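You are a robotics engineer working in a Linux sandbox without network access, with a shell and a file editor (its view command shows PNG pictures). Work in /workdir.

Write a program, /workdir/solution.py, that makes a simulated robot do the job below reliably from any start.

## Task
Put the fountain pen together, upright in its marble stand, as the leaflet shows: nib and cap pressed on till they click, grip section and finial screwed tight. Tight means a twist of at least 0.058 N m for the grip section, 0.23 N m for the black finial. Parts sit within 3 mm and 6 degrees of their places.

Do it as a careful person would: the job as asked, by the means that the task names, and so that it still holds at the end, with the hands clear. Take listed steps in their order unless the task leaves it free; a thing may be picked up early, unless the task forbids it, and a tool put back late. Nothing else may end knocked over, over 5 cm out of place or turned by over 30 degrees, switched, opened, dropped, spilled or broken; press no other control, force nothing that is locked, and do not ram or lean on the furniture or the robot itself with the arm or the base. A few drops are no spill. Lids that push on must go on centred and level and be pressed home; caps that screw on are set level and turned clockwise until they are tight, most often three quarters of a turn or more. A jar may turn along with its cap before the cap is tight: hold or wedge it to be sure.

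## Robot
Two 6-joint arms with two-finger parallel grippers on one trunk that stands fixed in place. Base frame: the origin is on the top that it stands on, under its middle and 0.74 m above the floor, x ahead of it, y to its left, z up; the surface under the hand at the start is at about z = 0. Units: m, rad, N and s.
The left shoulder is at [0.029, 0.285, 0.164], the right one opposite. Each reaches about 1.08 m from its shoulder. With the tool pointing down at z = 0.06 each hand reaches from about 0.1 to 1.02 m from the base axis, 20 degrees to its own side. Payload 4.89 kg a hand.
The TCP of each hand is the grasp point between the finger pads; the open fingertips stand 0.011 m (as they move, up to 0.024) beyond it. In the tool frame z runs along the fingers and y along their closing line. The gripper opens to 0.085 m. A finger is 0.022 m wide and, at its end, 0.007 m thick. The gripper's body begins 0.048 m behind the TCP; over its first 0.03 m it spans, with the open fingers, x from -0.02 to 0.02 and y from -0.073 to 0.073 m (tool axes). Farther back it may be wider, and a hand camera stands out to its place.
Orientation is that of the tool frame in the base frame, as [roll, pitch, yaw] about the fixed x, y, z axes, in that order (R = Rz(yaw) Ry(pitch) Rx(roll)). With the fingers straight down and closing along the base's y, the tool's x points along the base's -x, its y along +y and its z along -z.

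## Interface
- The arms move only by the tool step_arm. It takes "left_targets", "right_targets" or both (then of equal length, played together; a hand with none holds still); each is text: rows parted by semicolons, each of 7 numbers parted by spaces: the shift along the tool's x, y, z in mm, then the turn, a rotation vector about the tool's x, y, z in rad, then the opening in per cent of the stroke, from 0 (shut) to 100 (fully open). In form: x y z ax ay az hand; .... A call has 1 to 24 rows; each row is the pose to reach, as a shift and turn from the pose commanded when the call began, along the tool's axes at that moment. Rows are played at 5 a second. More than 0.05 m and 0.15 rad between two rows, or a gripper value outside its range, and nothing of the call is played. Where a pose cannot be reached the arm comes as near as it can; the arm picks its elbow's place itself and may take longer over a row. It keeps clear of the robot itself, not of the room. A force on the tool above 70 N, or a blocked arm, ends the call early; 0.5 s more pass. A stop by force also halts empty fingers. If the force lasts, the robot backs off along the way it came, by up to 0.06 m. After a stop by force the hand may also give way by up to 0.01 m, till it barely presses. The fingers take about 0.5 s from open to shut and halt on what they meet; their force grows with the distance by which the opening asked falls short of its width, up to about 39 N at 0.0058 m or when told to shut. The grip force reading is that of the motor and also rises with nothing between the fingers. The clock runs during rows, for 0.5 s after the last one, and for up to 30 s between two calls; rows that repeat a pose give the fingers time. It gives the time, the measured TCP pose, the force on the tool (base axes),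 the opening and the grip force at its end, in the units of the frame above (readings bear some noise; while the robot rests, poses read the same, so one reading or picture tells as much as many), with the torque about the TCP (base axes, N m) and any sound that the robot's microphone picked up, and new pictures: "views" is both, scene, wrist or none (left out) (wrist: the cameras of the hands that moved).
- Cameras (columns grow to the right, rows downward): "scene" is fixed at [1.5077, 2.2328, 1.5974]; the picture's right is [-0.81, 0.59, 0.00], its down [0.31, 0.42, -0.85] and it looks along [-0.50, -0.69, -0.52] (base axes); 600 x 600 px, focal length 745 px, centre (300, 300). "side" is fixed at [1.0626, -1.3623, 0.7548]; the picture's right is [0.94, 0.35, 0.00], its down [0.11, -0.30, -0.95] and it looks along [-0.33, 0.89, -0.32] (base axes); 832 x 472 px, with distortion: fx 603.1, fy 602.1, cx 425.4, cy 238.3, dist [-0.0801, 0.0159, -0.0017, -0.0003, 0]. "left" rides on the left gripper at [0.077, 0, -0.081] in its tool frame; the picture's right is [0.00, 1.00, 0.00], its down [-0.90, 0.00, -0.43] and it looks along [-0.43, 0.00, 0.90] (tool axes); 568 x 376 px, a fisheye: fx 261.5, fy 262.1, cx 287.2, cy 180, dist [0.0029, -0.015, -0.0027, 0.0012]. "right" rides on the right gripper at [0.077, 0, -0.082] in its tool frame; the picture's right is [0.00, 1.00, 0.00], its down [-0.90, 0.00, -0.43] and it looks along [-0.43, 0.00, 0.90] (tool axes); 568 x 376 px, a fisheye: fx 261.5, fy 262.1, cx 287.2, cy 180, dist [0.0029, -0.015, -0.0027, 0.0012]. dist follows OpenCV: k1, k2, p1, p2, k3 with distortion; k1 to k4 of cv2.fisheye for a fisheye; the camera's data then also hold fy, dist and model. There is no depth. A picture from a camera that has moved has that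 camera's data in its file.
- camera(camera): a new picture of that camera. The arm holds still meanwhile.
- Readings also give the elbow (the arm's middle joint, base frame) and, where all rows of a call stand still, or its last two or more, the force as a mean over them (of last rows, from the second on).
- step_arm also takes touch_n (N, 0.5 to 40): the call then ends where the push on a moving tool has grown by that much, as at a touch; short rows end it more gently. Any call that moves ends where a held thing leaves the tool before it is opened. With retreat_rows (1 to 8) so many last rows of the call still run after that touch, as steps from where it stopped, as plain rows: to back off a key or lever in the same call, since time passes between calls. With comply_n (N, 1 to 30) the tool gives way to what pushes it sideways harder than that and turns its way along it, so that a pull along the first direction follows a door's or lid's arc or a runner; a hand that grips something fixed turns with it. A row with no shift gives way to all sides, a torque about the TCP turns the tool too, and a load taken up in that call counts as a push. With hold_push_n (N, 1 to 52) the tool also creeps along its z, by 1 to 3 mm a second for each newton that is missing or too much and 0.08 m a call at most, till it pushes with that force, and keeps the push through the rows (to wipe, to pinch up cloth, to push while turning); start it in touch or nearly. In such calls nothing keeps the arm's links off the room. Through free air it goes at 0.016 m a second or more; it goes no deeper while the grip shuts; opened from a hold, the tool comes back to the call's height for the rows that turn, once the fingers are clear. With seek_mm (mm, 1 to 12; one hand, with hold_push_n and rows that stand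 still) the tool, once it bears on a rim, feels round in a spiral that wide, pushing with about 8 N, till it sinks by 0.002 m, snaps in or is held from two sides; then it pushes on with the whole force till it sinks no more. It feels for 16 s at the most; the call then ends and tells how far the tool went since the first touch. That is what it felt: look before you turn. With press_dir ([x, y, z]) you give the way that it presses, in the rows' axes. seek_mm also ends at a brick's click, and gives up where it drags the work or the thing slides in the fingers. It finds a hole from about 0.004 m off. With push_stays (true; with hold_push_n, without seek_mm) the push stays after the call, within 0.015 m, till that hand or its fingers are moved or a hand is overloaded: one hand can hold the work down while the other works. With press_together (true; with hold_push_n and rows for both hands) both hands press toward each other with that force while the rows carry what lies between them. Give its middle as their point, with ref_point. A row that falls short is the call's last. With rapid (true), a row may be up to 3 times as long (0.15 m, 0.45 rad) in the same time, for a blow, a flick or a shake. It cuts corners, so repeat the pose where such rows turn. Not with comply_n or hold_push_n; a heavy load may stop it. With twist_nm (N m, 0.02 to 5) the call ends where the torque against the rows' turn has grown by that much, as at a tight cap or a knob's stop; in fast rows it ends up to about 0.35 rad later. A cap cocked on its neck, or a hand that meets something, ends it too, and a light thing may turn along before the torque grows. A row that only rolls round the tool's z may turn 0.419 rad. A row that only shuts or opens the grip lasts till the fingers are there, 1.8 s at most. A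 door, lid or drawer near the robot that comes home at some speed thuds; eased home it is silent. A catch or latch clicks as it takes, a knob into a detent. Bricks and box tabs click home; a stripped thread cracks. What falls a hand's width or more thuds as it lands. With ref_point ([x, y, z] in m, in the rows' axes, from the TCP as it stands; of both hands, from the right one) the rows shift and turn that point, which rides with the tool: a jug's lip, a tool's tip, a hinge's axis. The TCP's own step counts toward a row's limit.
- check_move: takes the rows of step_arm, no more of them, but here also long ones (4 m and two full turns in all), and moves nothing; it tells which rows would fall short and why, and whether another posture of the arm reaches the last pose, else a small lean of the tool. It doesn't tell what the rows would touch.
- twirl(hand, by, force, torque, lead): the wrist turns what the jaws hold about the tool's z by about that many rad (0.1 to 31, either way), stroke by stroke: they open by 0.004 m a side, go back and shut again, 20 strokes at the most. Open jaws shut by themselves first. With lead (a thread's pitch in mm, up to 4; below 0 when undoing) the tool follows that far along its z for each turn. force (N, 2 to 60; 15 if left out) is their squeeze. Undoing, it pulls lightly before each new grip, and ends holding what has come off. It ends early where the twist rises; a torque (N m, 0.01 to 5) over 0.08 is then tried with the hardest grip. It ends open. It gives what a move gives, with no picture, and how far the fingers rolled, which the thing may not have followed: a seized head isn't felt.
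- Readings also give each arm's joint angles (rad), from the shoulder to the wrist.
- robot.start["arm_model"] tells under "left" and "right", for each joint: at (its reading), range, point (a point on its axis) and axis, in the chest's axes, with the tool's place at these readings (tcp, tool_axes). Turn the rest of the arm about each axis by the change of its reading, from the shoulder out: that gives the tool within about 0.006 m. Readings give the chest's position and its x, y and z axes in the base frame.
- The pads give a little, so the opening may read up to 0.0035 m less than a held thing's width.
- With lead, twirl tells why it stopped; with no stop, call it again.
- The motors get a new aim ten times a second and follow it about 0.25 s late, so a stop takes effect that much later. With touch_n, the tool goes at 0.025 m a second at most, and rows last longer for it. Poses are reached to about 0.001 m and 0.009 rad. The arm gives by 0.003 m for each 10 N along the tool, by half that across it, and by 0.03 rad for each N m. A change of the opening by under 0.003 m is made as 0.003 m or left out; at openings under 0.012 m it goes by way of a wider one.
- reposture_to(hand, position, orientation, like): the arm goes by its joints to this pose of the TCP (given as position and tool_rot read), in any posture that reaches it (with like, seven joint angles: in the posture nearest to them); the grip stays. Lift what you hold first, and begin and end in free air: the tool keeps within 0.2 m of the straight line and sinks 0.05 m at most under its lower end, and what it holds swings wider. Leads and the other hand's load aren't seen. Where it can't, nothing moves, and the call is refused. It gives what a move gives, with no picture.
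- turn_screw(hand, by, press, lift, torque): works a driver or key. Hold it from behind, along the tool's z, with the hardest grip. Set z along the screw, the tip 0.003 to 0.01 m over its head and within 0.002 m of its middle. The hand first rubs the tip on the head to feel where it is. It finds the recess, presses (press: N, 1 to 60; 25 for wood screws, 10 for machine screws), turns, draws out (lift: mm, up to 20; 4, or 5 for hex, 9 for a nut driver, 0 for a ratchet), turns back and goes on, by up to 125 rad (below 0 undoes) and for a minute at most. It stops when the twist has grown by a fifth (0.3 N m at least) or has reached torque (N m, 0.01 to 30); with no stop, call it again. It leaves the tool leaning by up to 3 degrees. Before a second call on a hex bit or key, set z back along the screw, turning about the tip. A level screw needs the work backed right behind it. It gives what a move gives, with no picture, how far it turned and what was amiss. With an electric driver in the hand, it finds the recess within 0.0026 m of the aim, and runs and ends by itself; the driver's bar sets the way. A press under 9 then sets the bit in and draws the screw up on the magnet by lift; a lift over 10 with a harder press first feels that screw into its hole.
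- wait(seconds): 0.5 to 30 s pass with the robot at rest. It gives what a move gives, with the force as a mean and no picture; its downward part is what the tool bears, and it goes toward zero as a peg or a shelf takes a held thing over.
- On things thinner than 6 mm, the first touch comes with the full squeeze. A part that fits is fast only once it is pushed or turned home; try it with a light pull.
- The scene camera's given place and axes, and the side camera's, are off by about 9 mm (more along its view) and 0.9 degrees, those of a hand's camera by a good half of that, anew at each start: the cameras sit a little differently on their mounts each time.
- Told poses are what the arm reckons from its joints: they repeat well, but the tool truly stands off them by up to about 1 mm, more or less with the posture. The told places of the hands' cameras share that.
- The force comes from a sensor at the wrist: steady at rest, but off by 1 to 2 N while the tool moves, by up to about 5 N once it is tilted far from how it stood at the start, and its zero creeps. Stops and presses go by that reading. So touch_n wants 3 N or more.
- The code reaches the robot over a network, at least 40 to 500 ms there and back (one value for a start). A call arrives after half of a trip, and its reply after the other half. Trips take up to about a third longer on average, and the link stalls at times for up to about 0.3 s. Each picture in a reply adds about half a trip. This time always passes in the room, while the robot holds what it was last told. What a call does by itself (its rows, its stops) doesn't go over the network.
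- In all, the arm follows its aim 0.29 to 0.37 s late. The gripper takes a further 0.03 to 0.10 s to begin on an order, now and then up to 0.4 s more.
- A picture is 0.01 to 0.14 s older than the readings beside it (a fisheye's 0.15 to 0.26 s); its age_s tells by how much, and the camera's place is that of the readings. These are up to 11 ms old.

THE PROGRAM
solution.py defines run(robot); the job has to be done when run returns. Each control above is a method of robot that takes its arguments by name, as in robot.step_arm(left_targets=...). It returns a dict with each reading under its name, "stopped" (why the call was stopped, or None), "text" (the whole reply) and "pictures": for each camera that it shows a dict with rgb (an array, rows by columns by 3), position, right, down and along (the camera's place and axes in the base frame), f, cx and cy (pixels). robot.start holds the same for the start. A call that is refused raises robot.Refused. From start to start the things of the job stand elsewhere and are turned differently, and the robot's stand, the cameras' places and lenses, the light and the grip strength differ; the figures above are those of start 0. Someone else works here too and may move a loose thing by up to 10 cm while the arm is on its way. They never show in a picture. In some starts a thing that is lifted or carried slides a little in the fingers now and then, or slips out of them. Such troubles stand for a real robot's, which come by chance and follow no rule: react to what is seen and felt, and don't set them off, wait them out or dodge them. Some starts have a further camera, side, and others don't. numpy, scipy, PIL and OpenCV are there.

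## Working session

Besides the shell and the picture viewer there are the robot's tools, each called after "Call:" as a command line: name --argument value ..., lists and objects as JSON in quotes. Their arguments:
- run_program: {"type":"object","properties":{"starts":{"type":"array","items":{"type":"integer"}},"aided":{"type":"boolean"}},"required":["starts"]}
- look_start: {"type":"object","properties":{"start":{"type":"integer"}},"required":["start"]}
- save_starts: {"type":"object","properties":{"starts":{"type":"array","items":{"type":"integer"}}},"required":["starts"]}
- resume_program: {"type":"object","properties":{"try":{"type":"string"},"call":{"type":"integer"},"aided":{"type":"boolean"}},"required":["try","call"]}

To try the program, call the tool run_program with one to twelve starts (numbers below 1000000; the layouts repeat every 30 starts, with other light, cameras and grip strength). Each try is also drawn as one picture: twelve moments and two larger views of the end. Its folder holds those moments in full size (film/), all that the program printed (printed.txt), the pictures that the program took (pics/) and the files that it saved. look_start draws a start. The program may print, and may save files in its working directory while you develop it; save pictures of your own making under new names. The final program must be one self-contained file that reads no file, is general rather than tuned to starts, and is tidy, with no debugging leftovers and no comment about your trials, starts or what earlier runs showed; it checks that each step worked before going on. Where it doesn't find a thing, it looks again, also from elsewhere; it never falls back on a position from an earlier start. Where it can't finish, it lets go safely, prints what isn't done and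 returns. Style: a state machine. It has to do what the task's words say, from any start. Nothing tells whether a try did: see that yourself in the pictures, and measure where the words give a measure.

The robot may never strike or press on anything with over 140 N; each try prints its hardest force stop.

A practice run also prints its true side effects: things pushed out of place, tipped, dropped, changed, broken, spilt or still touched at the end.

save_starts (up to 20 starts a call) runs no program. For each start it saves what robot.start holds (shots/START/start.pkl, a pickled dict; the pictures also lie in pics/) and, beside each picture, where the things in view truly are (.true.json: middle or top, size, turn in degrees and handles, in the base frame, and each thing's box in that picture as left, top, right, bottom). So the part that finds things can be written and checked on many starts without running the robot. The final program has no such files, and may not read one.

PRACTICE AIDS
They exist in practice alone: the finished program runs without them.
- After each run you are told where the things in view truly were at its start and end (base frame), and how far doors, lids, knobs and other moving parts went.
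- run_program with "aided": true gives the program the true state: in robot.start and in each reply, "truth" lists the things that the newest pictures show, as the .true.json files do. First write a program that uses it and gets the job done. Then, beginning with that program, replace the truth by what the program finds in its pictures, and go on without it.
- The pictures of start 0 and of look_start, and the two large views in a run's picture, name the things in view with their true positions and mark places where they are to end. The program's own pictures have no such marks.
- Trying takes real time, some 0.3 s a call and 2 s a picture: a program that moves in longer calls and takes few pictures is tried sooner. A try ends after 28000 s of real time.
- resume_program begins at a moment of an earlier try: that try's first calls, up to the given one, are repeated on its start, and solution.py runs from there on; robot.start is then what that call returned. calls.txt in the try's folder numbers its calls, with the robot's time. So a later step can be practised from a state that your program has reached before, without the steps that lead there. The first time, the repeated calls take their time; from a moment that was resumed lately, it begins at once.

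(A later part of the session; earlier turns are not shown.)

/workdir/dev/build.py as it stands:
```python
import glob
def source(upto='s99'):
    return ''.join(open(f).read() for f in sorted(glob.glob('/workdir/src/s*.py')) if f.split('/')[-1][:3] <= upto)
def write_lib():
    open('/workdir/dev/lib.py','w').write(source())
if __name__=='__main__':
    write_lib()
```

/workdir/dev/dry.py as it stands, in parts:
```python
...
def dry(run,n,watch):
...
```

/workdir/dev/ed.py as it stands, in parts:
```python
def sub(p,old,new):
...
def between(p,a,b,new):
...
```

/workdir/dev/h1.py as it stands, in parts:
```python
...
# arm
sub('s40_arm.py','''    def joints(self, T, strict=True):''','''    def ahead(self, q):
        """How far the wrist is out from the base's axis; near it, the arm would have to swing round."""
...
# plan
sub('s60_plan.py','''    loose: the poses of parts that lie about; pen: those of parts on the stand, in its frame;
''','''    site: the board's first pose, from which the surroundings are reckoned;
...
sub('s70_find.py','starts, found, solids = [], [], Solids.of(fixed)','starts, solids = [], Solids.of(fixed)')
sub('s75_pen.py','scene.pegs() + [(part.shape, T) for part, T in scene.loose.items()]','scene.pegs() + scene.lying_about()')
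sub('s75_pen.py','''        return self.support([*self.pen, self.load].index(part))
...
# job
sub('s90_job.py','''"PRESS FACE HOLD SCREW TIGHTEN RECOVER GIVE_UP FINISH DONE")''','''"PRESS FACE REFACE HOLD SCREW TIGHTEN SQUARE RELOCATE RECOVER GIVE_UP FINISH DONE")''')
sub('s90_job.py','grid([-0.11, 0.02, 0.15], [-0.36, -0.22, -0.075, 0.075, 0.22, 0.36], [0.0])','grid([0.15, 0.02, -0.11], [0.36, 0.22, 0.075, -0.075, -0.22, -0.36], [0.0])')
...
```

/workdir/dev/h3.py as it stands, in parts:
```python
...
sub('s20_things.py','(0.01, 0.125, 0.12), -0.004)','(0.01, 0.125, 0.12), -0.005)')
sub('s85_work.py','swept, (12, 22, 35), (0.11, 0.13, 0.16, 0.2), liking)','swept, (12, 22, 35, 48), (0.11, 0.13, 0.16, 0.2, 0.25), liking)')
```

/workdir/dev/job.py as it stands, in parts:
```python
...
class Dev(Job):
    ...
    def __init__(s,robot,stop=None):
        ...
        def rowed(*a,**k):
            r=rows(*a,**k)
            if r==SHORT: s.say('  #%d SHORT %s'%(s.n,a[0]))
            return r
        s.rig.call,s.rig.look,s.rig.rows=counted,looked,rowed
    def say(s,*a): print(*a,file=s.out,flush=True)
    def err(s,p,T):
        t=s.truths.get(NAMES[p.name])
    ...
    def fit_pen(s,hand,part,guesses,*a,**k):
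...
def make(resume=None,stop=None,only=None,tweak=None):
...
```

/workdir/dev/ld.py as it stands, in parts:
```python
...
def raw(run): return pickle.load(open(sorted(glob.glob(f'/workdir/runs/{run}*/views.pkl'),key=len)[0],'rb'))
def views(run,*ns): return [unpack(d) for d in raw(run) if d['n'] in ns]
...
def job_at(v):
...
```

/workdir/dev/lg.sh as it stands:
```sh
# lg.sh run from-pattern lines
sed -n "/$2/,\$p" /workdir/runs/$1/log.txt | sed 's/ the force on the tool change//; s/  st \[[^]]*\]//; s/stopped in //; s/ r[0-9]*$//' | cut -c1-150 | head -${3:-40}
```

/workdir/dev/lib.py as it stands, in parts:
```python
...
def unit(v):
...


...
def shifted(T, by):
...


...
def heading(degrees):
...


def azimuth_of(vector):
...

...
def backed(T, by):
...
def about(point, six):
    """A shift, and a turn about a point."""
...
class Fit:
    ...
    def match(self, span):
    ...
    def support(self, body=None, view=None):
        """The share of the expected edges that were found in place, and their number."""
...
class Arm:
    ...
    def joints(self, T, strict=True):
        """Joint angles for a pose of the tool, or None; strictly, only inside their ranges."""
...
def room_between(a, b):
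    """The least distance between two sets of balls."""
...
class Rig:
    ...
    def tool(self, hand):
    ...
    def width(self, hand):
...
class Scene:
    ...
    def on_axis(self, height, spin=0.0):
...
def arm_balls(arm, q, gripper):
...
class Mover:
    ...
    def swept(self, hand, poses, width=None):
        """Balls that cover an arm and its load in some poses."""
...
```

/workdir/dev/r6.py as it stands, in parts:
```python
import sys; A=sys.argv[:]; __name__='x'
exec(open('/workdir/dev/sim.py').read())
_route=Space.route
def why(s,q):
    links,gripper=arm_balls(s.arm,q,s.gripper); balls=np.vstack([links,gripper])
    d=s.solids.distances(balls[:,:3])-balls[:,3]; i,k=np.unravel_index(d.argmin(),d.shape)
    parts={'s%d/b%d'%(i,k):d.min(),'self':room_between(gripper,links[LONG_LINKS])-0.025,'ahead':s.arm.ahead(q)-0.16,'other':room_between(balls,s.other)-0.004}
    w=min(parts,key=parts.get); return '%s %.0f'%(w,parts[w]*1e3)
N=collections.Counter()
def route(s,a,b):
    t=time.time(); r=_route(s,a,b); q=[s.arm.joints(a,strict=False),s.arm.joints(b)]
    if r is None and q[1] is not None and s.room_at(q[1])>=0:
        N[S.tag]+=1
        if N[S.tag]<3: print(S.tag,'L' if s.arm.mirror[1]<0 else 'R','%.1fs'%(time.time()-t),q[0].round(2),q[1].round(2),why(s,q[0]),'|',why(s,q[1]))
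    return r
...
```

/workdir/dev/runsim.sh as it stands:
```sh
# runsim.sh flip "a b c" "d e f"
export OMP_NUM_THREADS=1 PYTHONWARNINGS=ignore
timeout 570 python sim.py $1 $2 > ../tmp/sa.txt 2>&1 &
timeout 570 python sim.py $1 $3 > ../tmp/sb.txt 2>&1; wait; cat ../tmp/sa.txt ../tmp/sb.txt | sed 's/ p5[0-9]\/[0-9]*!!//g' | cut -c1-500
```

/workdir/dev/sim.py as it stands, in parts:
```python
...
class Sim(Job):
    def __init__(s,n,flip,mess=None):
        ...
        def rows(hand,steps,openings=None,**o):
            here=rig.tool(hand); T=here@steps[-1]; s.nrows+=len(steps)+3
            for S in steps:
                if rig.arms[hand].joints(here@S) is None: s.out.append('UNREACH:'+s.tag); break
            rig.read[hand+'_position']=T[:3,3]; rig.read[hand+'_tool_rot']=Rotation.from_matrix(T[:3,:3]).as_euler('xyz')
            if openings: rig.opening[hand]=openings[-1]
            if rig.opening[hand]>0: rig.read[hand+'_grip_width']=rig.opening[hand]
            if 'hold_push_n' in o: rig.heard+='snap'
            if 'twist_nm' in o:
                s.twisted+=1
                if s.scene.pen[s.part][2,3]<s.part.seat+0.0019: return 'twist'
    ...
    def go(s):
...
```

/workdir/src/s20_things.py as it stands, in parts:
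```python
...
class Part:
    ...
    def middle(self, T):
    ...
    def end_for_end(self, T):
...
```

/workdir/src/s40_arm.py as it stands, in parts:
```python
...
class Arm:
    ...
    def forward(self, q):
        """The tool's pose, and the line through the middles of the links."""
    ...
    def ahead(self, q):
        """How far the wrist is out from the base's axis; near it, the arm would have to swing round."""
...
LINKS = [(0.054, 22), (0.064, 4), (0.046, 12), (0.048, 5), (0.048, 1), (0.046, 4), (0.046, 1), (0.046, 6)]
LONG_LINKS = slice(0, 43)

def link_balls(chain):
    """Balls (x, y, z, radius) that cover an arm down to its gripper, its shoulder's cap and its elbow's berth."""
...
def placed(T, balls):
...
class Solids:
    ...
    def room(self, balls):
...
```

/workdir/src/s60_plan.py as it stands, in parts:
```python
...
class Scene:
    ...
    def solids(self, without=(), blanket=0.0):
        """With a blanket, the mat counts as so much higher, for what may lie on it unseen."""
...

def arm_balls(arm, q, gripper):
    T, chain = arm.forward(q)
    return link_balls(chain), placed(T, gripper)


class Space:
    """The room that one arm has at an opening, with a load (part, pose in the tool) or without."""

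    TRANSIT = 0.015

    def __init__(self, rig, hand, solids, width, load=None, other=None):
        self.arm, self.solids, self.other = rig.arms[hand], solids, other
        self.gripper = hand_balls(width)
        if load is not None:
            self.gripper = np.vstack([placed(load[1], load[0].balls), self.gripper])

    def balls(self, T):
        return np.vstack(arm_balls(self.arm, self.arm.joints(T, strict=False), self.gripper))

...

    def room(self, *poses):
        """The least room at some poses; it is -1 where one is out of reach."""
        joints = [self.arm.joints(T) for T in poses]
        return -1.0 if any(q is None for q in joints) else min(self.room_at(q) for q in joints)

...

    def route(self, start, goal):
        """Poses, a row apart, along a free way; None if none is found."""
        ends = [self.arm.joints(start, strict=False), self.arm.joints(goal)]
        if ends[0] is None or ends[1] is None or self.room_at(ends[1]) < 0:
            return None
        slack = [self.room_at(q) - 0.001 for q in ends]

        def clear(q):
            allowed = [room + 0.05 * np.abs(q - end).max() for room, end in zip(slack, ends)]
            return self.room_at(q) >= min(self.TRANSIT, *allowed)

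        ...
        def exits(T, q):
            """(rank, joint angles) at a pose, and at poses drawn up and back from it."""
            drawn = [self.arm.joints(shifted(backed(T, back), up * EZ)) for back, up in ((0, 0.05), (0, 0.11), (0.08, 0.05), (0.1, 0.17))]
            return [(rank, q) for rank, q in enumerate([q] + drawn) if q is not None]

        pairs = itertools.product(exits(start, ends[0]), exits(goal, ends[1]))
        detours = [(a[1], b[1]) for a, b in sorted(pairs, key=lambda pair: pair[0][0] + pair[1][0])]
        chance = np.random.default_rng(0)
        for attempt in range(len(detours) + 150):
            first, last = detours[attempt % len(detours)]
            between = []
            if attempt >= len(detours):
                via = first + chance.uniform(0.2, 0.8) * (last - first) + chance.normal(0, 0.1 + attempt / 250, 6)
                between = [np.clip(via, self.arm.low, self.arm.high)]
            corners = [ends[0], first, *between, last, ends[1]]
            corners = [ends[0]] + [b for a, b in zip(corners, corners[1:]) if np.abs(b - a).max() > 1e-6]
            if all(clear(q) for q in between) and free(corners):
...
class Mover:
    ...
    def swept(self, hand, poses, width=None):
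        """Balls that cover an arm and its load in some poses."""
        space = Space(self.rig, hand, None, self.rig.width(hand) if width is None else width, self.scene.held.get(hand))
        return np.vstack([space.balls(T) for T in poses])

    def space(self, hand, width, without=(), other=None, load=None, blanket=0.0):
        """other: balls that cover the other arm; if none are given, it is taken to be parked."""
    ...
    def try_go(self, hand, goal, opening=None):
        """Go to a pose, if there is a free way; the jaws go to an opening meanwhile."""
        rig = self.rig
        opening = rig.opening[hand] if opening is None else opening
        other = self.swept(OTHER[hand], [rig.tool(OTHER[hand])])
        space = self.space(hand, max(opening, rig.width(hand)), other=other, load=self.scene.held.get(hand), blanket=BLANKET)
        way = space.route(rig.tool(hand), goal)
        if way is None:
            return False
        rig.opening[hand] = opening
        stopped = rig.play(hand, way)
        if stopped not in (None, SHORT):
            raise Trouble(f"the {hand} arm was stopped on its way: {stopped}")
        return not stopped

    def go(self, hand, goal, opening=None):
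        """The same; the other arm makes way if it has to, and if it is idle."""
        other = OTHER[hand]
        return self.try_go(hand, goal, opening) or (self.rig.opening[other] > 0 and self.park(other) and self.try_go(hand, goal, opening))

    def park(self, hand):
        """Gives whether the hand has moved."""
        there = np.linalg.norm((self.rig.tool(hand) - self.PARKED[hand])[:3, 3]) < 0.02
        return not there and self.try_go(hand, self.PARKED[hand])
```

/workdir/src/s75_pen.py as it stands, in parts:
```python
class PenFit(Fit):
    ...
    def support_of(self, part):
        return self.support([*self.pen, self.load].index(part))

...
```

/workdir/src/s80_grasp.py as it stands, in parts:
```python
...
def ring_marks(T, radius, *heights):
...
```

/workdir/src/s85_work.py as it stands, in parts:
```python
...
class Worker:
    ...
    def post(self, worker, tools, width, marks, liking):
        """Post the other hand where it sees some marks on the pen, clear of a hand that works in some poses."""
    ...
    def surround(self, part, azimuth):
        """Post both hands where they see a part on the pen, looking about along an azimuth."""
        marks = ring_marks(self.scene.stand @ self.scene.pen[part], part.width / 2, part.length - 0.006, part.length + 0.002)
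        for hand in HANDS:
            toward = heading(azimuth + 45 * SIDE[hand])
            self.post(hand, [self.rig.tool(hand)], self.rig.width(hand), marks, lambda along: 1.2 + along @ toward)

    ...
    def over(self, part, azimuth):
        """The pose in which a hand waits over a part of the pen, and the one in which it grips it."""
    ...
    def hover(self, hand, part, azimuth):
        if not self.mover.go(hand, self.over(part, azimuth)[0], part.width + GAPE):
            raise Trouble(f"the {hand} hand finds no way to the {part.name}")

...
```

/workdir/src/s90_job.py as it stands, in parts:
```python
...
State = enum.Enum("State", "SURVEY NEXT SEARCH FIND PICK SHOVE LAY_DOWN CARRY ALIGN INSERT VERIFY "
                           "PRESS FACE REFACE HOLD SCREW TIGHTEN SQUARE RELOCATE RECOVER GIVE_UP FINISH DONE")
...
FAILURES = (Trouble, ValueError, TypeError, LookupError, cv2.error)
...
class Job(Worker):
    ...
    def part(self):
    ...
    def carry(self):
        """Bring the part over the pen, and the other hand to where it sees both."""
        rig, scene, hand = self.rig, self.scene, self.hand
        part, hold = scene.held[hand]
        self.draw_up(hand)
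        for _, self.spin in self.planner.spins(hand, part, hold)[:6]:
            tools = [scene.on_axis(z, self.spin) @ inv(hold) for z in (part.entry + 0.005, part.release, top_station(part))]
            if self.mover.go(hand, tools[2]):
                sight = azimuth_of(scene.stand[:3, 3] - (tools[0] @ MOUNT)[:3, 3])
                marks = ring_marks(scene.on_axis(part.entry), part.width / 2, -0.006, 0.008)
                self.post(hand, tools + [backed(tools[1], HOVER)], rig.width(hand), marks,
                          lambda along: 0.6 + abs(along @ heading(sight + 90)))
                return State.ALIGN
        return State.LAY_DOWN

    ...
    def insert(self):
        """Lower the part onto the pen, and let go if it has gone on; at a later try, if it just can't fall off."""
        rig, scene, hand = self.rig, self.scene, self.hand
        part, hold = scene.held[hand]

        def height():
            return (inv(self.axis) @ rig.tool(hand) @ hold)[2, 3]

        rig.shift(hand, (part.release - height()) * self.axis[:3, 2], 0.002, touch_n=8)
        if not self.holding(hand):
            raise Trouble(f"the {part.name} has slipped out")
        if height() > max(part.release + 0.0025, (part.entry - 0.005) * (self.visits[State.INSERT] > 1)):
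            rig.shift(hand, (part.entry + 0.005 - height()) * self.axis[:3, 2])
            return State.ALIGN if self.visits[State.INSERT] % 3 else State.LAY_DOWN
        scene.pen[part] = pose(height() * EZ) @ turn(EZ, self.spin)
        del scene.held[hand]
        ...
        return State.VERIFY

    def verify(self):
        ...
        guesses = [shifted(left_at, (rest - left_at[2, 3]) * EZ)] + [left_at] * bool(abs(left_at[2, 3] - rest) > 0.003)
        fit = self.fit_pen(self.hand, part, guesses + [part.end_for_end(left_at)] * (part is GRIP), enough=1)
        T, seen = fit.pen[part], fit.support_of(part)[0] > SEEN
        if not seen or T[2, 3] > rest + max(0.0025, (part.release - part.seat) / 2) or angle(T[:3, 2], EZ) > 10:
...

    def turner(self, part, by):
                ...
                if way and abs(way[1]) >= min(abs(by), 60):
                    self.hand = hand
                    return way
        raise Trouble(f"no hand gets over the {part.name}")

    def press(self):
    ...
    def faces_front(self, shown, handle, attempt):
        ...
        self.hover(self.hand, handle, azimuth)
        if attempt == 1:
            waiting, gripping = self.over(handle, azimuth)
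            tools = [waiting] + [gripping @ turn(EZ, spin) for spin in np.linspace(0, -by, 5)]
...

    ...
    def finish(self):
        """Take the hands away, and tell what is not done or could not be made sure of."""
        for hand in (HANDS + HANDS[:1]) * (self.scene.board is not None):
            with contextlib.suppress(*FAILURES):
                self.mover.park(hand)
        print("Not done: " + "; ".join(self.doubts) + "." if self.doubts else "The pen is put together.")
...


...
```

```bash
cd /workdir/dev && cat > h4.py <<'E'
from ed import *
sub('s60_plan.py','''    TRANSIT = 0.015

''','')
sub('s60_plan.py','''    def route(self, start, goal):
        """Poses, a row apart, along a free way; None if none is found."""''','''    def route(self, start, goal, margin):
        """Poses, a row apart, along a way that keeps a margin except near its ends; None if none is found."""''')
sub('s60_plan.py','min(self.TRANSIT, *allowed)','min(margin, *allowed)')
sub('s60_plan.py','range(len(detours) + 150)','range(len(detours) + 100)')
sub('s60_plan.py','way = space.route(rig.tool(hand), goal)','way = space.route(rig.tool(hand), goal, 0.015) or space.route(rig.tool(hand), goal, 0.004)')
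between('s60_plan.py','    def go(self, hand, goal',None,'''    def go(self, hand, goal, opening=None):
        """The same, with the other arm parked first."""
        return self.make_way(OTHER[hand]) and self.try_go(hand, goal, opening)

    def parked(self, hand):
        return np.linalg.norm((self.rig.tool(hand) - self.PARKED[hand])[:3, 3]) < 0.02

    def park(self, hand):
        return self.parked(hand) or self.try_go(hand, self.PARKED[hand])

    def make_way(self, hand):
        """Park a hand; if the other one shuts it in, that goes first."""
        return self.park(hand) or (self.park(OTHER[hand]) and self.park(hand))
''')
sub('s85_work.py','''        if not self.mover.go(hand, self.over(part, azimuth)[0], part.width + GAPE):
''','''        if not any(go(hand, self.over(part, azimuth)[0], part.width + GAPE) for go in (self.mover.try_go, self.mover.go)):
''')
sub('s90_job.py','''                    self.hand = hand
                    return way''','''                    self.hand = hand
                    if other is None:
                        self.mover.make_way(OTHER[hand])
                    return way''')
sub('s90_job.py','''        if attempt == 1:
            waiting''','''        if attempt == 1 or self.mover.parked(OTHER[self.hand]):
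            waiting''')
sub('s90_job.py','''        for hand in HANDS:
            self.mover.park(hand)
        for holder''','''        for hand in HANDS:
            self.mover.make_way(hand)
        for holder''')
sub('s90_job.py','''        for hand in (HANDS + HANDS[:1]) * (self.scene.board is not None):
            with contextlib.suppress(*FAILURES):
                self.mover.park(hand)''','''        for hand in HANDS * (self.scene.board is not None):
            with contextlib.suppress(*FAILURES):
                self.mover.make_way(hand)''')
sub('/workdir/dev/r6.py','''def route(s,a,b):
    t=time.time(); r=_route(s,a,b);''','''def route(s,a,b,m):
    t=time.time(); r=_route(s,a,b,m);''')
sub('/workdir/dev/r6.py','if r is None and q[1]','if r is None and m<0.01 and q[1]')
sub('/workdir/dev/sim.py',"if rig.arms[hand].joints(here@S) is None: s.out.append('UNREACH:'+s.tag); break","if rig.arms[hand].joints(here@S) is None: s.out.append('UNREACH:%s %s'%(s.tag,np.round(rig.arms[hand].joints(here@S,False),2))); break")
E
PYTHONPATH=. python h4.py; bash runsim.sh 0 "5 7 11 12" "16 17 19 20"
```

```text
5 |rrel R0 a13/58 |idge R15 a11/88 |band R0 a11/101 |tion L90 a16/101 |nib L45 a11/104 f20/90 |cap L75 a11/63 |clip L70 a11/134 f23/77 |nial L0 a20/94 r19/101 s10/121 rows 3425 70s
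7 |rrel L0 a13/58 |idge R0 a20/72 |band R0 a20/62 |tion R90 a11/88 |nib R~ R90 a11/89 f20/90 |cap R45 a11/67 |clip R70 a11/134 f23/90 |nial L0 a11/49 r10/120 s10/121 rows 3494 64s
11 |rrel R0 a13/58 |idge R15 a11/88 |band R0 a11/101 |tion L90 a11/94 |nib L90 a11/91 f20/90 |cap L45 a11/67 |clip R~ L90 a13/98 f23/90 |nial L0 a20/52 r19/101 s10/121 rows 3749 74s
12 |rrel L0 a13/58 |idge R0 a20/72 |band R0 a20/62 |tion R90 a11/88 |nib R~ R90 a11/89 f20/90 |cap R60 a13/81 |clip R90 a11/100 f23/77 |nial R~ L0 a11/101 r10/120 s10/121 rows 3962 74s
16 |rrel L0 a13/58 |idge R0 a20/72 |band R0 a20/62 |tion R90 a11/94 |nib R~ R90 a11/89 f20/90 |cap R60 a11/102 |clip R70 a11/134 f23/90 |nial R0 a20/51 r23/86 s10/121 rows 3559 98s
17 |rrel R0 a13/58 |idge R15 a11/88 |band R0 a11/101 |tion L90 a11/94 |nib L90 a11/91 f20/90 |cap L45 a11/67 |clip L45 a16/129 f23/90 |nial L0 a20/102 r19/101 s10/121 rows 3365 69s
19 |rrel R0 a13/58 |idge R15 a11/88 |band R0 a11/101 |tion L90 a11/92 |nib L90 a11/91 f20/90 |cap L45 a11/67 |clip L70 a11/134 f23/77 |nial L0 a11/24!! r19/101 s10/121 rows 3476 54s
20 |rrel R0 a13/58 |idge R15 a11/88 |band R0 a11/101 |tion L45 a13/99 |nib L90 a11/91 f20/90 |cap L60 a11/45 |clip L45 a16/129 f23/90 |nial R0 a11/104 r10/120 s10/121 rows 3434 51s
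```

```bash
cd /workdir && python - <<'E'
import glob,re,collections
R=collections.defaultdict(list)
for f in glob.glob('runs/03[12]_*/log.txt')+glob.glob('runs/026_*/log.txt'):
    tag=None
    for l in open(f):
        if not l.startswith(' ') or l.startswith(' S'): tag=' '.join(l.split()[:2])
        m=re.match(r'  fit #\d+ ([\d.]+)/(\d+)',l)
        if m: R[tag].append((float(m[1]),int(m[2])))
for t,v in R.items():
    s=sorted(x[0] for x in v); c=sorted(x[1] for x in v); print(t,len(v),'share',s[:3],s[len(s)//2],'count',c[:3],c[len(c)//2])
E
```

```text
rrel ALIGN 26 share [0.57, 0.58, 0.61] 0.69 count [68, 73, 86] 117
rrel VERIFY 13 share [0.7, 0.7, 0.7] 0.77 count [62, 108, 113] 119
idge ALIGN 32 share [0.57, 0.57, 0.59] 0.63 count [46, 47, 50] 74
idge VERIFY 13 share [0.46, 0.47, 0.52] 0.66 count [14, 15, 15] 17
band ALIGN 30 share [0.42, 0.55, 0.57] 0.77 count [58, 61, 63] 82
band VERIFY 10 share [0.73, 0.84, 0.88] 0.9 count [46, 58, 59] 69
tion ALIGN 27 share [0.65, 0.67, 0.71] 0.82 count [41, 43, 45] 51
tion VERIFY 15 share [0.59, 0.59, 0.61] 0.75 count [65, 66, 81] 131
tion HOLD 9 share [0.78, 0.81, 0.83] 0.84 count [120, 123, 123] 132
tion SCREW 18 share [0.67, 0.76, 0.77] 0.81 count [92, 115, 119] 135
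nib ALIGN 16 share [0.5, 0.56, 0.59] 0.67 count [33, 42, 43] 73
nib VERIFY 8 share [0.65, 0.69, 0.74] 0.8 count [51, 74, 78] 101
nib PRESS 8 share [0.73, 0.81, 0.87] 0.9 count [18, 29, 30] 34
nib FACE 23 share [0.57, 0.59, 0.61] 0.73 count [50, 53, 53] 61
cap ALIGN 16 share [0.65, 0.66, 0.69] 0.74 count [73, 90, 107] 131
cap VERIFY 8 share [0.78, 0.8, 0.8] 0.83 count [151, 175, 186] 200
cap PRESS 8 share [0.76, 0.8, 0.81] 0.85 count [68, 78, 78] 161
clip ALIGN 16 share [0.64, 0.69, 0.69] 0.78 count [84, 90, 98] 117
clip VERIFY 8 share [0.8, 0.84, 0.85] 0.89 count [110, 120, 122] 136
clip FACE 16 share [0.82, 0.85, 0.85] 0.88 count [36, 84, 108] 117
nial ALIGN 16 share [0.63, 0.72, 0.73] 0.8 count [44, 45, 47] 56
nial VERIFY 8 share [0.63, 0.72, 0.73] 0.81 count [82, 84, 84] 92
nial HOLD 8 share [0.51, 0.66, 0.69] 0.72 count [58, 76, 79] 84
nial SCREW 24 share [0.44, 0.51, 0.53] 0.63 count [54, 59, 65] 75
nial FACE 14 share [0.79, 0.81, 0.81] 0.86 count [64, 65, 77] 113
```

```bash
cd /workdir/dev && cat > h5.py <<'E'
from ed import *
sub('s75_pen.py','''        return self.support([*self.pen, self.load].index(part))''','''        share, count = self.support([*self.pen, self.load].index(part))
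        return min(share, count / 20), count''')
sub('s90_job.py','''        if height() > max(part.release + 0.0025, (part.entry - 0.005) * (self.visits[State.INSERT] > 1)):''',
'''        if height() > part.release + max(0.0025, (part.entry - part.release) / 3 * (self.visits[State.INSERT] > 1)):''')
sub('s90_job.py','''at a later try, if it just can't fall off."""''','''at a later try, if it has gone most of the way."""''')
sub('s90_job.py','''        fit = self.fit_pen(self.hand, part, guesses + [part.end_for_end(left_at)] * (part is GRIP), enough=1)
''','''        guesses += [part.end_for_end(left_at)] * (part is GRIP)
        if self.visits[State.VERIFY] > 1:
            perched = shifted(left_at, max(part.entry - 0.008 - left_at[2, 3], 0) * EZ)
            guesses += [about(part.middle(perched), [0, 0, 0, *0.45 * heading(phi)]) @ perched for phi in range(0, 360, 60)]
        fit = self.fit_pen(self.hand, part, guesses, enough=1)
''')
sub('s90_job.py','''                sight = azimuth_of(scene.stand[:3, 3] - (tools[0] @ MOUNT)[:3, 3])
                marks = ring_marks(scene.on_axis(part.entry), part.width / 2, -0.006, 0.008)
                self.post(hand, tools + [backed(tools[1], HOVER)], rig.width(hand), marks,
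                          lambda along: 0.6 + abs(along @ heading(sight + 90)))
''','''                marks = ring_marks(scene.on_axis(part.entry), part.width / 2, -0.006, 0.008)
                sight = unit(marks.mean(0) - (tools[0] @ MOUNT)[:3, 3])
                self.post(hand, tools + [backed(tools[1], HOVER)], rig.width(hand), marks,
                          lambda along: (0.6 + abs(along @ unit(np.cross(sight, EZ)))) * np.linalg.norm(np.cross(along, sight)))
''')
E
PYTHONPATH=. python h5.py; cd ..; cat > solution.py <<'E'
exec(open('/workdir/dev/job.py').read())
run=make(resume=('049_start7',123),stop=lambda j,state: state is State.NEXT and j.part is BAND)
E
grep -n "" runs/049_start7/calls.txt | sed -n '1,3p;120,126p'
```

```text
1:1 4.0 s step_arm
2:2 4.2 s camera
3:3 8.5 s step_arm
120:120 278.4 s step_arm
121:121 281.4 s step_arm
122:122 282.9 s step_arm
123:123 284.8 s step_arm
124:124 285.0 s camera
125:125 285.3 s camera
126:126 289.3 s step_arm
```

Call:
resume_program --try "049_start7" --call 123 --aided true

```text
start 7: the program ran to its end; ended at 601 s after 105 calls; force stops 0; side effects: none; picture: runs/050_start7/film.png
truly, at the start (base frame, m): pen barrel middle [0.545, -0.02, 0.053], turned 90.0 degrees; ink cartridge middle [0.545, -0.1, 0.05], turned 90.0 degrees; gold band middle [0.445, -0.02, 0.024], turned 90.0 degrees; pocket clip middle [0.421, 0.276, 0.018], turned -53.0 degrees; grip section middle [0.484, -0.142, 0.016], turned 35.0 degrees; gold nib middle [0.594, 0.282, 0.014], turned 21.0 degrees; teal pen cap middle [0.571, 0.013, 0.019], turned -80.0 degrees; black finial middle [0.393, 0.019, 0.018], turned -178.0 degrees; marble pen stand middle [0.455, 0.1, 0.035], turned 90.0 degrees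; fountain pen board middle [0.465, 0.1, 0.03], turned 90.0 degrees; fountain pen leaflet middle [0.189, 0.1, 0.133], turned 90.0 degrees
truly, at the end (base frame, m): pen barrel middle [0.455, 0.1, 0.075], turned 89.0 degrees; ink cartridge middle [0.455, 0.099, 0.084], turned 100.0 degrees; gold band middle [0.455, 0.099, 0.104], turned 106.0 degrees; pocket clip middle [0.421, 0.276, 0.018], turned -53.0 degrees; grip section middle [0.484, -0.142, 0.016], turned 35.0 degrees; gold nib middle [0.594, 0.282, 0.014], turned 21.0 degrees; teal pen cap middle [0.571, 0.013, 0.019], turned -80.0 degrees; black finial middle [0.393, 0.019, 0.018], turned -178.0 degrees; marble pen stand middle [0.455, 0.1, 0.035], turned 90.0 degrees; fountain pen board middle [0.465, 0.1, 0.03], turned 90.0 degrees; fountain pen leaflet middle [0.189, 0.1, 0.133], turned 90.0 degrees; green peg stamp middle [0.55, 0.24, -0.211], turned 90.0 degrees; iron foot middle [0.44, 0.1, -0.226], turned 90.0 degrees; purple peg stamp middle [0.55, 0.315, -0.211], turned 90.0 degrees; stamp carousel board middle [0.45, 0.1, -0.239], turned 90.0 degrees; brass washer middle [0.56, -0.03, -0.228], turned 90.0 degrees
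DEV STOP band NEXT
calls 228 clock 600 real 441 {'band LAY_DOWN': 1, 'band RECOVER': 2, 'band SEARCH': 2}
```

```bash
cd /workdir && bash dev/lg.sh 050_start7 "^band VER" 50
```

```text
band VERIFY #123 t285
  fit #125 0.91/44 all 0.80 [-0.4  0.3 95. ] tilt 0.1 spin 0 TRUE z95 t33 y1.0
band VERIFY #126 t289
  fit #128 0.68/49 all 0.77 [ -1.9   0.8 101.3] tilt 26.0 spin 3 TRUE z95 t33 y1.0
  #133 SHORT left
  #134 SHORT left
  #135 SHORT left
  #136 SHORT left
band VERIFY #138 t366
  fit #140 0.55/55 all 0.76 [  1.2  -0.8 103.5] tilt 26.2 spin -3 TRUE z95 t33 y1.0
band PICK #140 t366
  #141 SHORT left
  grasp right 3.4 (0.0, 0.0, -0.002, 0.011) open 28
  w19.9
band CARRY #150 t400
band ALIGN #153 t415
  fit #155 0.37/43 all 0.68 [  0.9   2.4 123.5] tilt 15.7 spin -1 dhold [ 1.5  1.2 -3.2] 15 st [ 0.2 -0.8] TRUE z122 t21 y7.0
band LAY_DOWN #155 t415
  #158 row 11 (right hand):  F[1.4, -0.6, 0.9] T[0.14, 0.13, 0.0] w19.9
band FIND #160 t434
  seen cap 0.75(0), band 0.69(1)
band PICK #165 t449
  grasp left 3.0 (0.0, 0.0, 0.0015, 0.011) open 28
  TROUBLE the left jaws shut to 0.0 mm, not 19.4
band RECOVER #172 t465
band FIND #172 t465
  seen band 0.79(1), cap 0.75(0)
band FIND #177 t480
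  seen  nib 0.83(1), band 0.82(0)
band PICK #182 t494
  grasp right 3.0 (0.0, 0.0, 0.0015, 0.011) open 28
  #191 row 4 (right hand): the held thing left the tool;  F[1.3, -0.7, 0.1] T[0.14, 0.17, -0.01] w0.0
  TROUBLE the right hand's load: row 4 (right hand): the held thing left the tool; the commanded pose is now the measured one
band RECOVER #191 t518
band SEARCH #193 t520
  seen band 0.87(1),  nib 0.82(0)
band SEARCH #198 t535
  seen band 0.90(1),  nib 0.76(1)
band FIND #200 t540
  seen cap 0.93(1),  nib 0.83(1), band 0.80(0)
band PICK #204 t550
  grasp right 3.0 (0.0, 0.0, 0.0015, 0.011) open 28
  w19.5
band CARRY #212 t572
band ALIGN #215 t586
  fit #217 0.84/90 all 0.79 [ -0.7   0.4 126.5] tilt 0.6 spin 0 dhold [-0.1  0.1 -0.8] 1 st [0.3 0.5] TRUE z128 t0 y16.0
band ALIGN #219 t590
  fit #221 0.84/85 all 0.76 [  0.7  -0.6 115.9] tilt 0.4 spin 0 dhold [ 0.  -0.   0.1] 0 st [-0.2  0.2] TRUE z117 t1 y16.0
band INSERT #223 t593
band VERIFY #226 t600
```

```bash
cd /workdir/dev && python - <<'E'
exec(open('/workdir/dev/ld.py').read())
for d in raw('050_start7'):
    t=[t for t in d['truth'] or [] if t['name']=='gold band']
    if 158<d['n']<212: print(d['n'],d['tag'],d['hand'],t and (t[0]['centre'],t[0]['tilt']),d['tools'][d['hand']][:3,3].round(3))
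E
sed -n '128,142p' ../runs/050_start7/calls.txt | tr '\n' ';'; ls ../runs/050_start7 ../runs/050_start7/film
```

```text
163 band FIND left ([0.58, 0.103, 0.012], 0) [0.589 0.109 0.079]
165 band FIND left ([0.58, 0.103, 0.012], 0) [0.571 0.108 0.079]
167 band PICK left ([0.58, 0.103, 0.012], 0) [0.581 0.103 0.085]
175 band FIND left ([0.617, 0.143, 0.012], 0) [0.581 0.107 0.061]
177 band FIND left ([0.617, 0.143, 0.012], 0) [0.592 0.099 0.079]
180 band FIND left ([0.617, 0.143, 0.012], 0) [0.594 0.111 0.067]
182 band FIND left ([0.617, 0.143, 0.012], 0) [0.614 0.139 0.06 ]
187 band PICK right ([0.617, 0.143, 0.012], 0) [0.617 0.143 0.085]
198 band SEARCH left ([0.617, 0.143, 0.012], 0) [0.634 0.103 0.095]
200 band SEARCH left ([0.617, 0.143, 0.012], 0) [0.578 0.209 0.094]
202 band FIND left ([0.617, 0.143, 0.012], 0) [0.614 0.14  0.061]
204 band FIND left ([0.617, 0.143, 0.012], 0) [0.573 0.105 0.087]
208 band PICK right ([0.617, 0.143, 0.012], 0) [0.617 0.143 0.085]
128 319.7 s camera;129 329.7 s step_arm;130 335.0 s step_arm;131 338.5 s step_arm;132 348.4 s step_arm;133 350.1 s step_arm;134 351.7 s step_arm;135 353.6 s step_arm;136 355.4 s step_arm;137 361.6 s step_arm;138 366.1 s step_arm;139 366.3 s camera;140 366.6 s camera;141 375.1 s step_arm;142 380.5 s step_arm;../runs/050_start7:
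calls.txt
film
film.png
log.txt
pics
printed.txt
solution.py
states.pkl
views.pkl

../runs/050_start7/film:
00_200s.png
01_223s.png
02_238s.png
03_267s.png
04_319s.png
05_338s.png
06_384s.png
07_412s.png
08_460s.png
09_515s.png
10_546s.png
11_601s.png
```

```bash
cd /workdir/dev && cat > r7.py <<'E'
exec(open('/workdir/dev/dry.py').read())
import sys
def watch(j,h,P):
    s=j.mover.space(h,STROKE,other=j.mover.swept(OTHER[h],[j.rig.tool(OTHER[h])])); print('rows',h,len(P))
    for T in P[::2]+P[-1:]:
        q=s.arm.joints(T,False); links,g=arm_balls(s.arm,q,s.gripper); print('  ',q.round(2),'self %.0f other %.0f'%(1e3*room_between(g,links[LONG_LINKS]),1e3*room_between(np.vstack([links,g]),s.other)))
V=views('050_start7',127,128); j=job_at(V[-1]); 
def rows(hand,steps,openings=None,**o):
    here=j.rig.tool(hand); watch(j,hand,[here@S for S in steps]); T=here@steps[-1]
    j.rig.read[hand+'_position']=T[:3,3]-j.rig.offset[hand]; j.rig.read[hand+'_tool_rot']=Rotation.from_matrix(T[:3,:3]).as_euler('xyz')
j.rig.rows=rows
j.surround(BAND,240)
for d in raw('050_start7'):
    if d['n'] in(128,140): print(d['n'],[j.rig.arms[h].joints(d['tools'][h],False).round(2) for h in HANDS])
E
python r7.py 2>&1 | head -60
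```

```text
rows right 22
   [ 0.49  0.77  1.05  0.96  0.96 -2.67] self 179 other 277
   [ 0.49  0.75  0.96  0.86  0.96 -2.67] self 179 other 279
   [ 0.49  0.73  0.87  0.75  0.96 -2.67] self 179 other 258
   [ 0.49  0.73  0.86  0.72  0.95 -2.65] self 178 other 254
   [ 0.46  0.71  0.88  0.69  0.94 -2.49] self 179 other 258
   [ 0.44  0.69  0.92  0.65  0.92 -2.29] self 179 other 265
   [ 0.41  0.66  0.95  0.61  0.91 -2.09] self 179 other 274
   [ 0.38  0.64  0.98  0.57  0.89 -1.88] self 180 other 277
   [ 0.36  0.62  1.01  0.53  0.87 -1.68] self 177 other 271
   [ 0.33  0.6   1.05  0.49  0.86 -1.48] self 165 other 267
   [ 0.3   0.58  1.08  0.44  0.84 -1.28] self 156 other 265
   [ 0.29  0.57  1.09  0.43  0.83 -1.22] self 154 other 265
rows right 22
   [ 0.29  0.57  1.09  0.43  0.83 -1.19] self 153 other 265
   [ 0.31  0.57  1.09  0.44  0.87 -1.09] self 147 other 265
   [ 0.35  0.59  1.07  0.48  0.96 -0.86] self 135 other 262
   [ 0.39  0.61  1.06  0.51  1.05 -0.62] self 128 other 264
   [ 0.43  0.63  1.05  0.55  1.14 -0.38] self 127 other 265
   [ 0.47  0.65  1.04  0.58  1.24 -0.15] self 129 other 273
   [0.52 0.67 1.02 0.62 1.33 0.09] self 135 other 260
   [0.56 0.69 1.01 0.65 1.42 0.33] self 133 other 238
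   [0.6  0.71 1.   0.69 1.51 0.57] self 122 other 216
   [0.64 0.73 0.99 0.72 1.6  0.8 ] self 114 other 196
   [0.68 0.75 0.97 0.76 1.69 1.04] self 107 other 175
   [0.7  0.76 0.97 0.77 1.74 1.16] self 103 other 163
rows right 13
   [0.73 0.77 0.96 0.79 1.78 1.28] self 101 other 152
   [0.77 0.79 0.95 0.83 1.87 1.52] self 91 other 132
   [0.81 0.81 0.93 0.86 1.97 1.75] self 76 other 114
   [0.85 0.83 0.92 0.9  2.06 1.99] self 62 other 100
   [0.89 0.85 0.91 0.93 2.15 2.23] self 50 other 91
   [0.93 0.87 0.9  0.97 2.24 2.46] self 41 other 88
   [0.95 0.87 0.89 0.98 2.28 2.57] self 39 other 89
   [0.95 0.87 0.89 0.98 2.28 2.57] self 39 other 89
rows left 22
   [-0.01 -0.4   1.42  1.01  1.57 -0.02] self 122 other 87
   [ 0.05 -0.28  1.37  1.07  1.56 -0.01] self 126 other 78
   [ 0.12 -0.14  1.31  1.14  1.55 -0.  ] self 130 other 74
   [0.19 0.   1.25 1.21 1.54 0.  ] self 133 other 44
   [0.26 0.14 1.2  1.28 1.54 0.01] self 136 other 35
   [0.34 0.29 1.14 1.34 1.53 0.02] self 137 other 53
   [0.37 0.35 1.11 1.37 1.52 0.03] self 137 other 46
   [ 0.37  0.36  1.11  1.35  1.52 -0.07] self 135 other 40
   [ 0.39  0.38  1.11  1.31  1.52 -0.31] self 123 other 30
   [ 0.4   0.41  1.11  1.26  1.52 -0.54] self 115 other 22
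   [ 0.42  0.43  1.11  1.21  1.52 -0.77] self 111 other 18
   [ 0.43  0.44  1.11  1.19  1.52 -0.89] self 110 other 18
rows left 14
   [ 0.43  0.45  1.11  1.16  1.52 -1.  ] self 111 other 19
   [ 0.45  0.48  1.11  1.11  1.51 -1.24] self 114 other 12
   [ 0.46  0.5   1.11  1.07  1.51 -1.47] self 122 other 10
   [ 0.48  0.53  1.11  1.02  1.51 -1.7 ] self 132 other 10
   [ 0.49  0.54  1.11  0.98  1.51 -1.89] self 139 other 14
   [ 0.49  0.55  1.13  0.99  1.51 -1.92] self 139 other 20
   [ 0.49  0.56  1.2   1.07  1.51 -1.92] self 139 other 23
   [ 0.49  0.57  1.21  1.09  1.51 -1.92] self 139 other 18
128 [array([-0.02, -0.42,  1.42,  1.01,  1.57, -0.02]), array([ 0.49,  0.77,  1.06,  0.98,  0.96, -2.67])]
140 [array([0.52, 0.54, 1.21, 1.16, 1.72, 2.92]), array([0.95, 0.88, 0.89, 0.98, 2.28, 2.57])]
```

```bash
cd /workdir && python - <<'E'
s=open('dev/job.py').read()
s=s.replace("""            if r==SHORT: s.say('  #%d SHORT %s'%(s.n,a[0]))""","""            if r==SHORT:
                Q=[s.rig.arms[h].joints(s.rig.tool(h),False) for h in HANDS]; A,B=[s.mover.swept(h,[s.rig.tool(h)]) for h in HANDS]
                D=np.linalg.norm(A[:,None,:3]-B[:,:3],axis=2)-A[:,3:]-B[:,3]; i,k=np.unravel_index(D.argmin(),D.shape)
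                s.say('  #%d SHORT %s'%(s.n,a[0]),Q[0].round(2),Q[1].round(2),'pair',i,k,'%.0f'%(D.min()*1e3),s.rig.read['text'][:150].replace('\\n',' '))""")
open('dev/job.py','w').write(s)
E
cat > solution.py <<'E'
exec(open('/workdir/dev/job.py').read())
run=make(resume=('050_start7',126),stop=lambda j,state: j.n>130)
E
```

```text
(no output)
```

Call:
resume_program --try "050_start7" --call 126 --aided true

```text
start 7: the program ran to its end; ended at 330 s after 10 calls; force stops 0; side effects: none; picture: runs/051_start7/film.png
truly, at the start (base frame, m): pen barrel middle [0.545, -0.02, 0.053], turned 90.0 degrees; ink cartridge middle [0.545, -0.1, 0.05], turned 90.0 degrees; gold band middle [0.445, -0.02, 0.024], turned 90.0 degrees; pocket clip middle [0.421, 0.276, 0.018], turned -53.0 degrees; grip section middle [0.484, -0.142, 0.016], turned 35.0 degrees; gold nib middle [0.594, 0.282, 0.014], turned 21.0 degrees; teal pen cap middle [0.571, 0.013, 0.019], turned -80.0 degrees; black finial middle [0.393, 0.019, 0.018], turned -178.0 degrees; marble pen stand middle [0.455, 0.1, 0.035], turned 90.0 degrees; fountain pen board middle [0.465, 0.1, 0.03], turned 90.0 degrees; fountain pen leaflet middle [0.189, 0.1, 0.133], turned 90.0 degrees
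truly, at the end (base frame, m): pen barrel middle [0.455, 0.1, 0.075], turned 89.0 degrees; ink cartridge middle [0.455, 0.099, 0.084], turned 100.0 degrees; gold band middle [0.457, 0.099, 0.114], turned 91.0 degrees; pocket clip middle [0.421, 0.276, 0.018], turned -53.0 degrees; grip section middle [0.484, -0.142, 0.016], turned 35.0 degrees; gold nib middle [0.594, 0.282, 0.014], turned 21.0 degrees; teal pen cap middle [0.571, 0.013, 0.019], turned -80.0 degrees; black finial middle [0.393, 0.019, 0.018], turned -178.0 degrees; marble pen stand middle [0.455, 0.1, 0.035], turned 90.0 degrees; fountain pen board middle [0.465, 0.1, 0.03], turned 90.0 degrees; fountain pen leaflet middle [0.189, 0.1, 0.133], turned 90.0 degrees; iron foot middle [0.44, 0.1, -0.226], turned 90.0 degrees; stamp carousel board middle [0.45, 0.1, -0.239], turned 90.0 degrees; green peg stamp middle [0.55, 0.24, -0.211], turned 90.0 degrees; brass washer middle [0.56, -0.03, -0.228], turned 90.0 degrees; brass washer middle [0.56, -0.09, -0.228], turned 90.0 degrees
DEV STOP band VERIFY
calls 136 clock 330 real 54 {}
```

```bash
cd /workdir && cut -c1-330 runs/051_start7/log.txt
```

```text
band VERIFY #126 t289 r0
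  fit #128 0.69/50 all 0.78 [ -1.9   0.8 101.3] tilt 26.1 spin 3  st [-0.6  0. ] TRUE z95 t33 y1.0
  #133 SHORT left [ 0.45  0.48  1.11  1.11  1.52 -1.24] [0.95 0.88 0.89 0.98 2.28 2.57] pair 231 39 12 clock: 321.1 left_position: [0.5049, 0.0421, 0.2738] left_tool_rot: [-2.67, -0.105, 1.44] left_contact_force: [0.1, 0.9, -1.2] left_wrist_torque: [-0.
  #134 SHORT left [ 0.45  0.48  1.11  1.11  1.52 -1.25] [0.95 0.88 0.89 0.98 2.28 2.57] pair 231 39 12 clock: 322.8 left_position: [0.5042, 0.0418, 0.2727] left_tool_rot: [-2.671, -0.105, 1.431] left_contact_force: [-0.1, 0.7, -1.3] left_wrist_torque: [
STOP
```

```bash
cd /workdir/dev && cat > h6.py <<'E'
from ed import *
between('s60_plan.py','def arm_balls(','class Space:','')
between('s60_plan.py','    def balls(self, T):','    def room(self, *poses):','''    def cover(self, q):
        """Balls that cover the links and the gripper, and both as the robot keeps them from its other arm."""
        T, chain = self.arm.forward(q)
        links, gripper = link_balls(chain), placed(T, self.gripper)
        kept = np.vstack([links, gripper])
        kept[FOREARM, 3] += 0.01
        return links, gripper, kept

    def room_at(self, q):
        links, gripper, kept = self.cover(q)
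        return min(self.solids.room(np.vstack([links, gripper])), room_between(gripper, links[LONG_LINKS]) - 0.025,
                   self.arm.ahead(q) - 0.16, room_between(kept, self.other) - 0.004)

''')
sub('s60_plan.py','np.vstack([space.balls(T) for T in poses])','np.vstack([space.cover(space.arm.joints(T, strict=False))[2] for T in poses])')
sub('s40_arm.py','LONG_LINKS = slice(0, 43)','LONG_LINKS, FOREARM = slice(0, 43), slice(30, 43)')
E
PYTHONPATH=. python h6.py; sed -i 's/links,gripper=arm_balls(s.arm,q,s.gripper); balls=np.vstack(\[links,gripper\])/links,gripper,balls=s.cover(q)/' r6.py; sed -i "s/,s.rig.read\['text'\]\[:150\].replace('\\\\n',' '))/)/" job.py; grep -n "SHORT" job.py; bash runsim.sh 0 "5 7 11 12 3 10" "16 17 19 20 25 2"
```

```text
56:            if r==SHORT:
59:                s.say('  #%d SHORT %s'%(s.n,a[0]),Q[0].round(2),Q[1].round(2),'pair',i,k,'%.0f'%(D.min()*1e3))
5 |rrel R0 a16/78 |idge R15 a11/88 |band R0 a11/101 |tion L90 a16/101 |nib L45 a11/104 f20/90 |cap L75 a11/81 |clip L70 a16/119 f23/77 |nial L0 a20/94 r19/101 s10/121 rows 3454 57s
7 |rrel L0 a16/78 |idge R0 a20/72 |band R0 a20/62 |tion R90 a11/88 |nib R~ R90 a11/89 f20/90 |cap R45 a11/82 |clip R70 a16/122 f23/91 |nial L0 a11/56 r10/120 s10/121 rows 3526 78s
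11 |rrel R0 a16/78 |idge R15 a11/88 |band R0 a11/101 |tion L90 a11/94 |nib L90 a11/91 f20/90 |cap L45 a11/82 |clip R~ L90 a13/98 f23/90 |nial L0 a20/52 r19/101 s10/121 rows 3762 82s
12 |rrel L0 a16/78 |idge R0 a20/72 |band R0 a20/62 |tion R90 a11/88 |nib R~ R90 a11/89 f20/90 |cap R60 a13/81 |clip R90 a11/100 f23/77 |nial R~ L0 a11/88 r10/122 s10/121 rows 3993 76s
3 |rrel L0 a20/72 |idge R0 a11/75 |band R0 a11/101 |tion L90 a11/85 |nib L90 a11/95 f20/90 |cap L45 a11/67 |clip L45 a20/107 f19/103 |nial L0 a11/81 r9/81 s10/119 rows 3351 67s
10 |rrel R0 a20/72 |idge R0 a11/63 |band R0 a25/90 |tion R90 a11/95 |nib R90 a11/93 f12/67 |cap R60 a11/81 p11/49 |clip R45 a11/121 f23/92 |nial L0 a11/98 r10/118 s10/119 rows 3430 63s
16 |rrel L0 a16/78 |idge R0 a20/72 |band R0 a20/62 |tion R90 a11/94 |nib R~ R90 a11/89 f20/90 |cap R60 a11/102 |clip R70 a16/122 f23/91 |nial R0 a20/60 r19/101 s10/121 rows 3517 95s
17 |rrel R0 a16/78 |idge R15 a11/88 |band R0 a11/101 |tion L90 a11/94 |nib L90 a11/91 f20/90 |cap L45 a11/82 |clip L45 a11/97 f23/90 |nial L0 a20/102 r19/101 s10/121 rows 3356 67s
19 |rrel R0 a16/78 |idge R15 a11/88 |band R0 a11/101 |tion L90 a11/92 |nib L90 a11/91 f20/90 |cap L45 a11/82 |clip L70 a16/119 f23/77 |nial L0 a20/90 r19/101 s10/121 rows 3489 64s
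20 |rrel R0 a16/78 |idge R15 a11/88 |band R0 a11/101 |tion L45 a13/99 |nib L90 a11/91 f20/90 |cap L60 a16/87 |clip L45 a11/97 f23/90 |nial R0 a11/94 r10/120 s10/121 rows 3419 52s
25 |rrel R0 a20/72 |idge R0 a11/63 |band R0 a25/90 |tion R90 a11/94 |nib R90 a11/93 f12/67 |cap R75 a11/95 p11/49 |clip R45 a11/121 f23/92 |nial R0 a20/109 r20/53 s10/119 rows 3383 97s
2 |rrel R0 a16/78 |idge R0 a11/78 |band R0 a13/96 |tion L45 a11/101 |nib L45 a11/89 p11/81 f11/93 |cap L45 a11/88 |clip L45 a11/106 f10/125 |nial L0 a11/63 r10/111 s10/112 rows 3225 32s
```

```bash
cd /workdir && cp -r src tmp/src_052 && cat > solution.py <<'E'
exec(open('/workdir/dev/job.py').read())
run=make()
E
```

```text
(no output)
```

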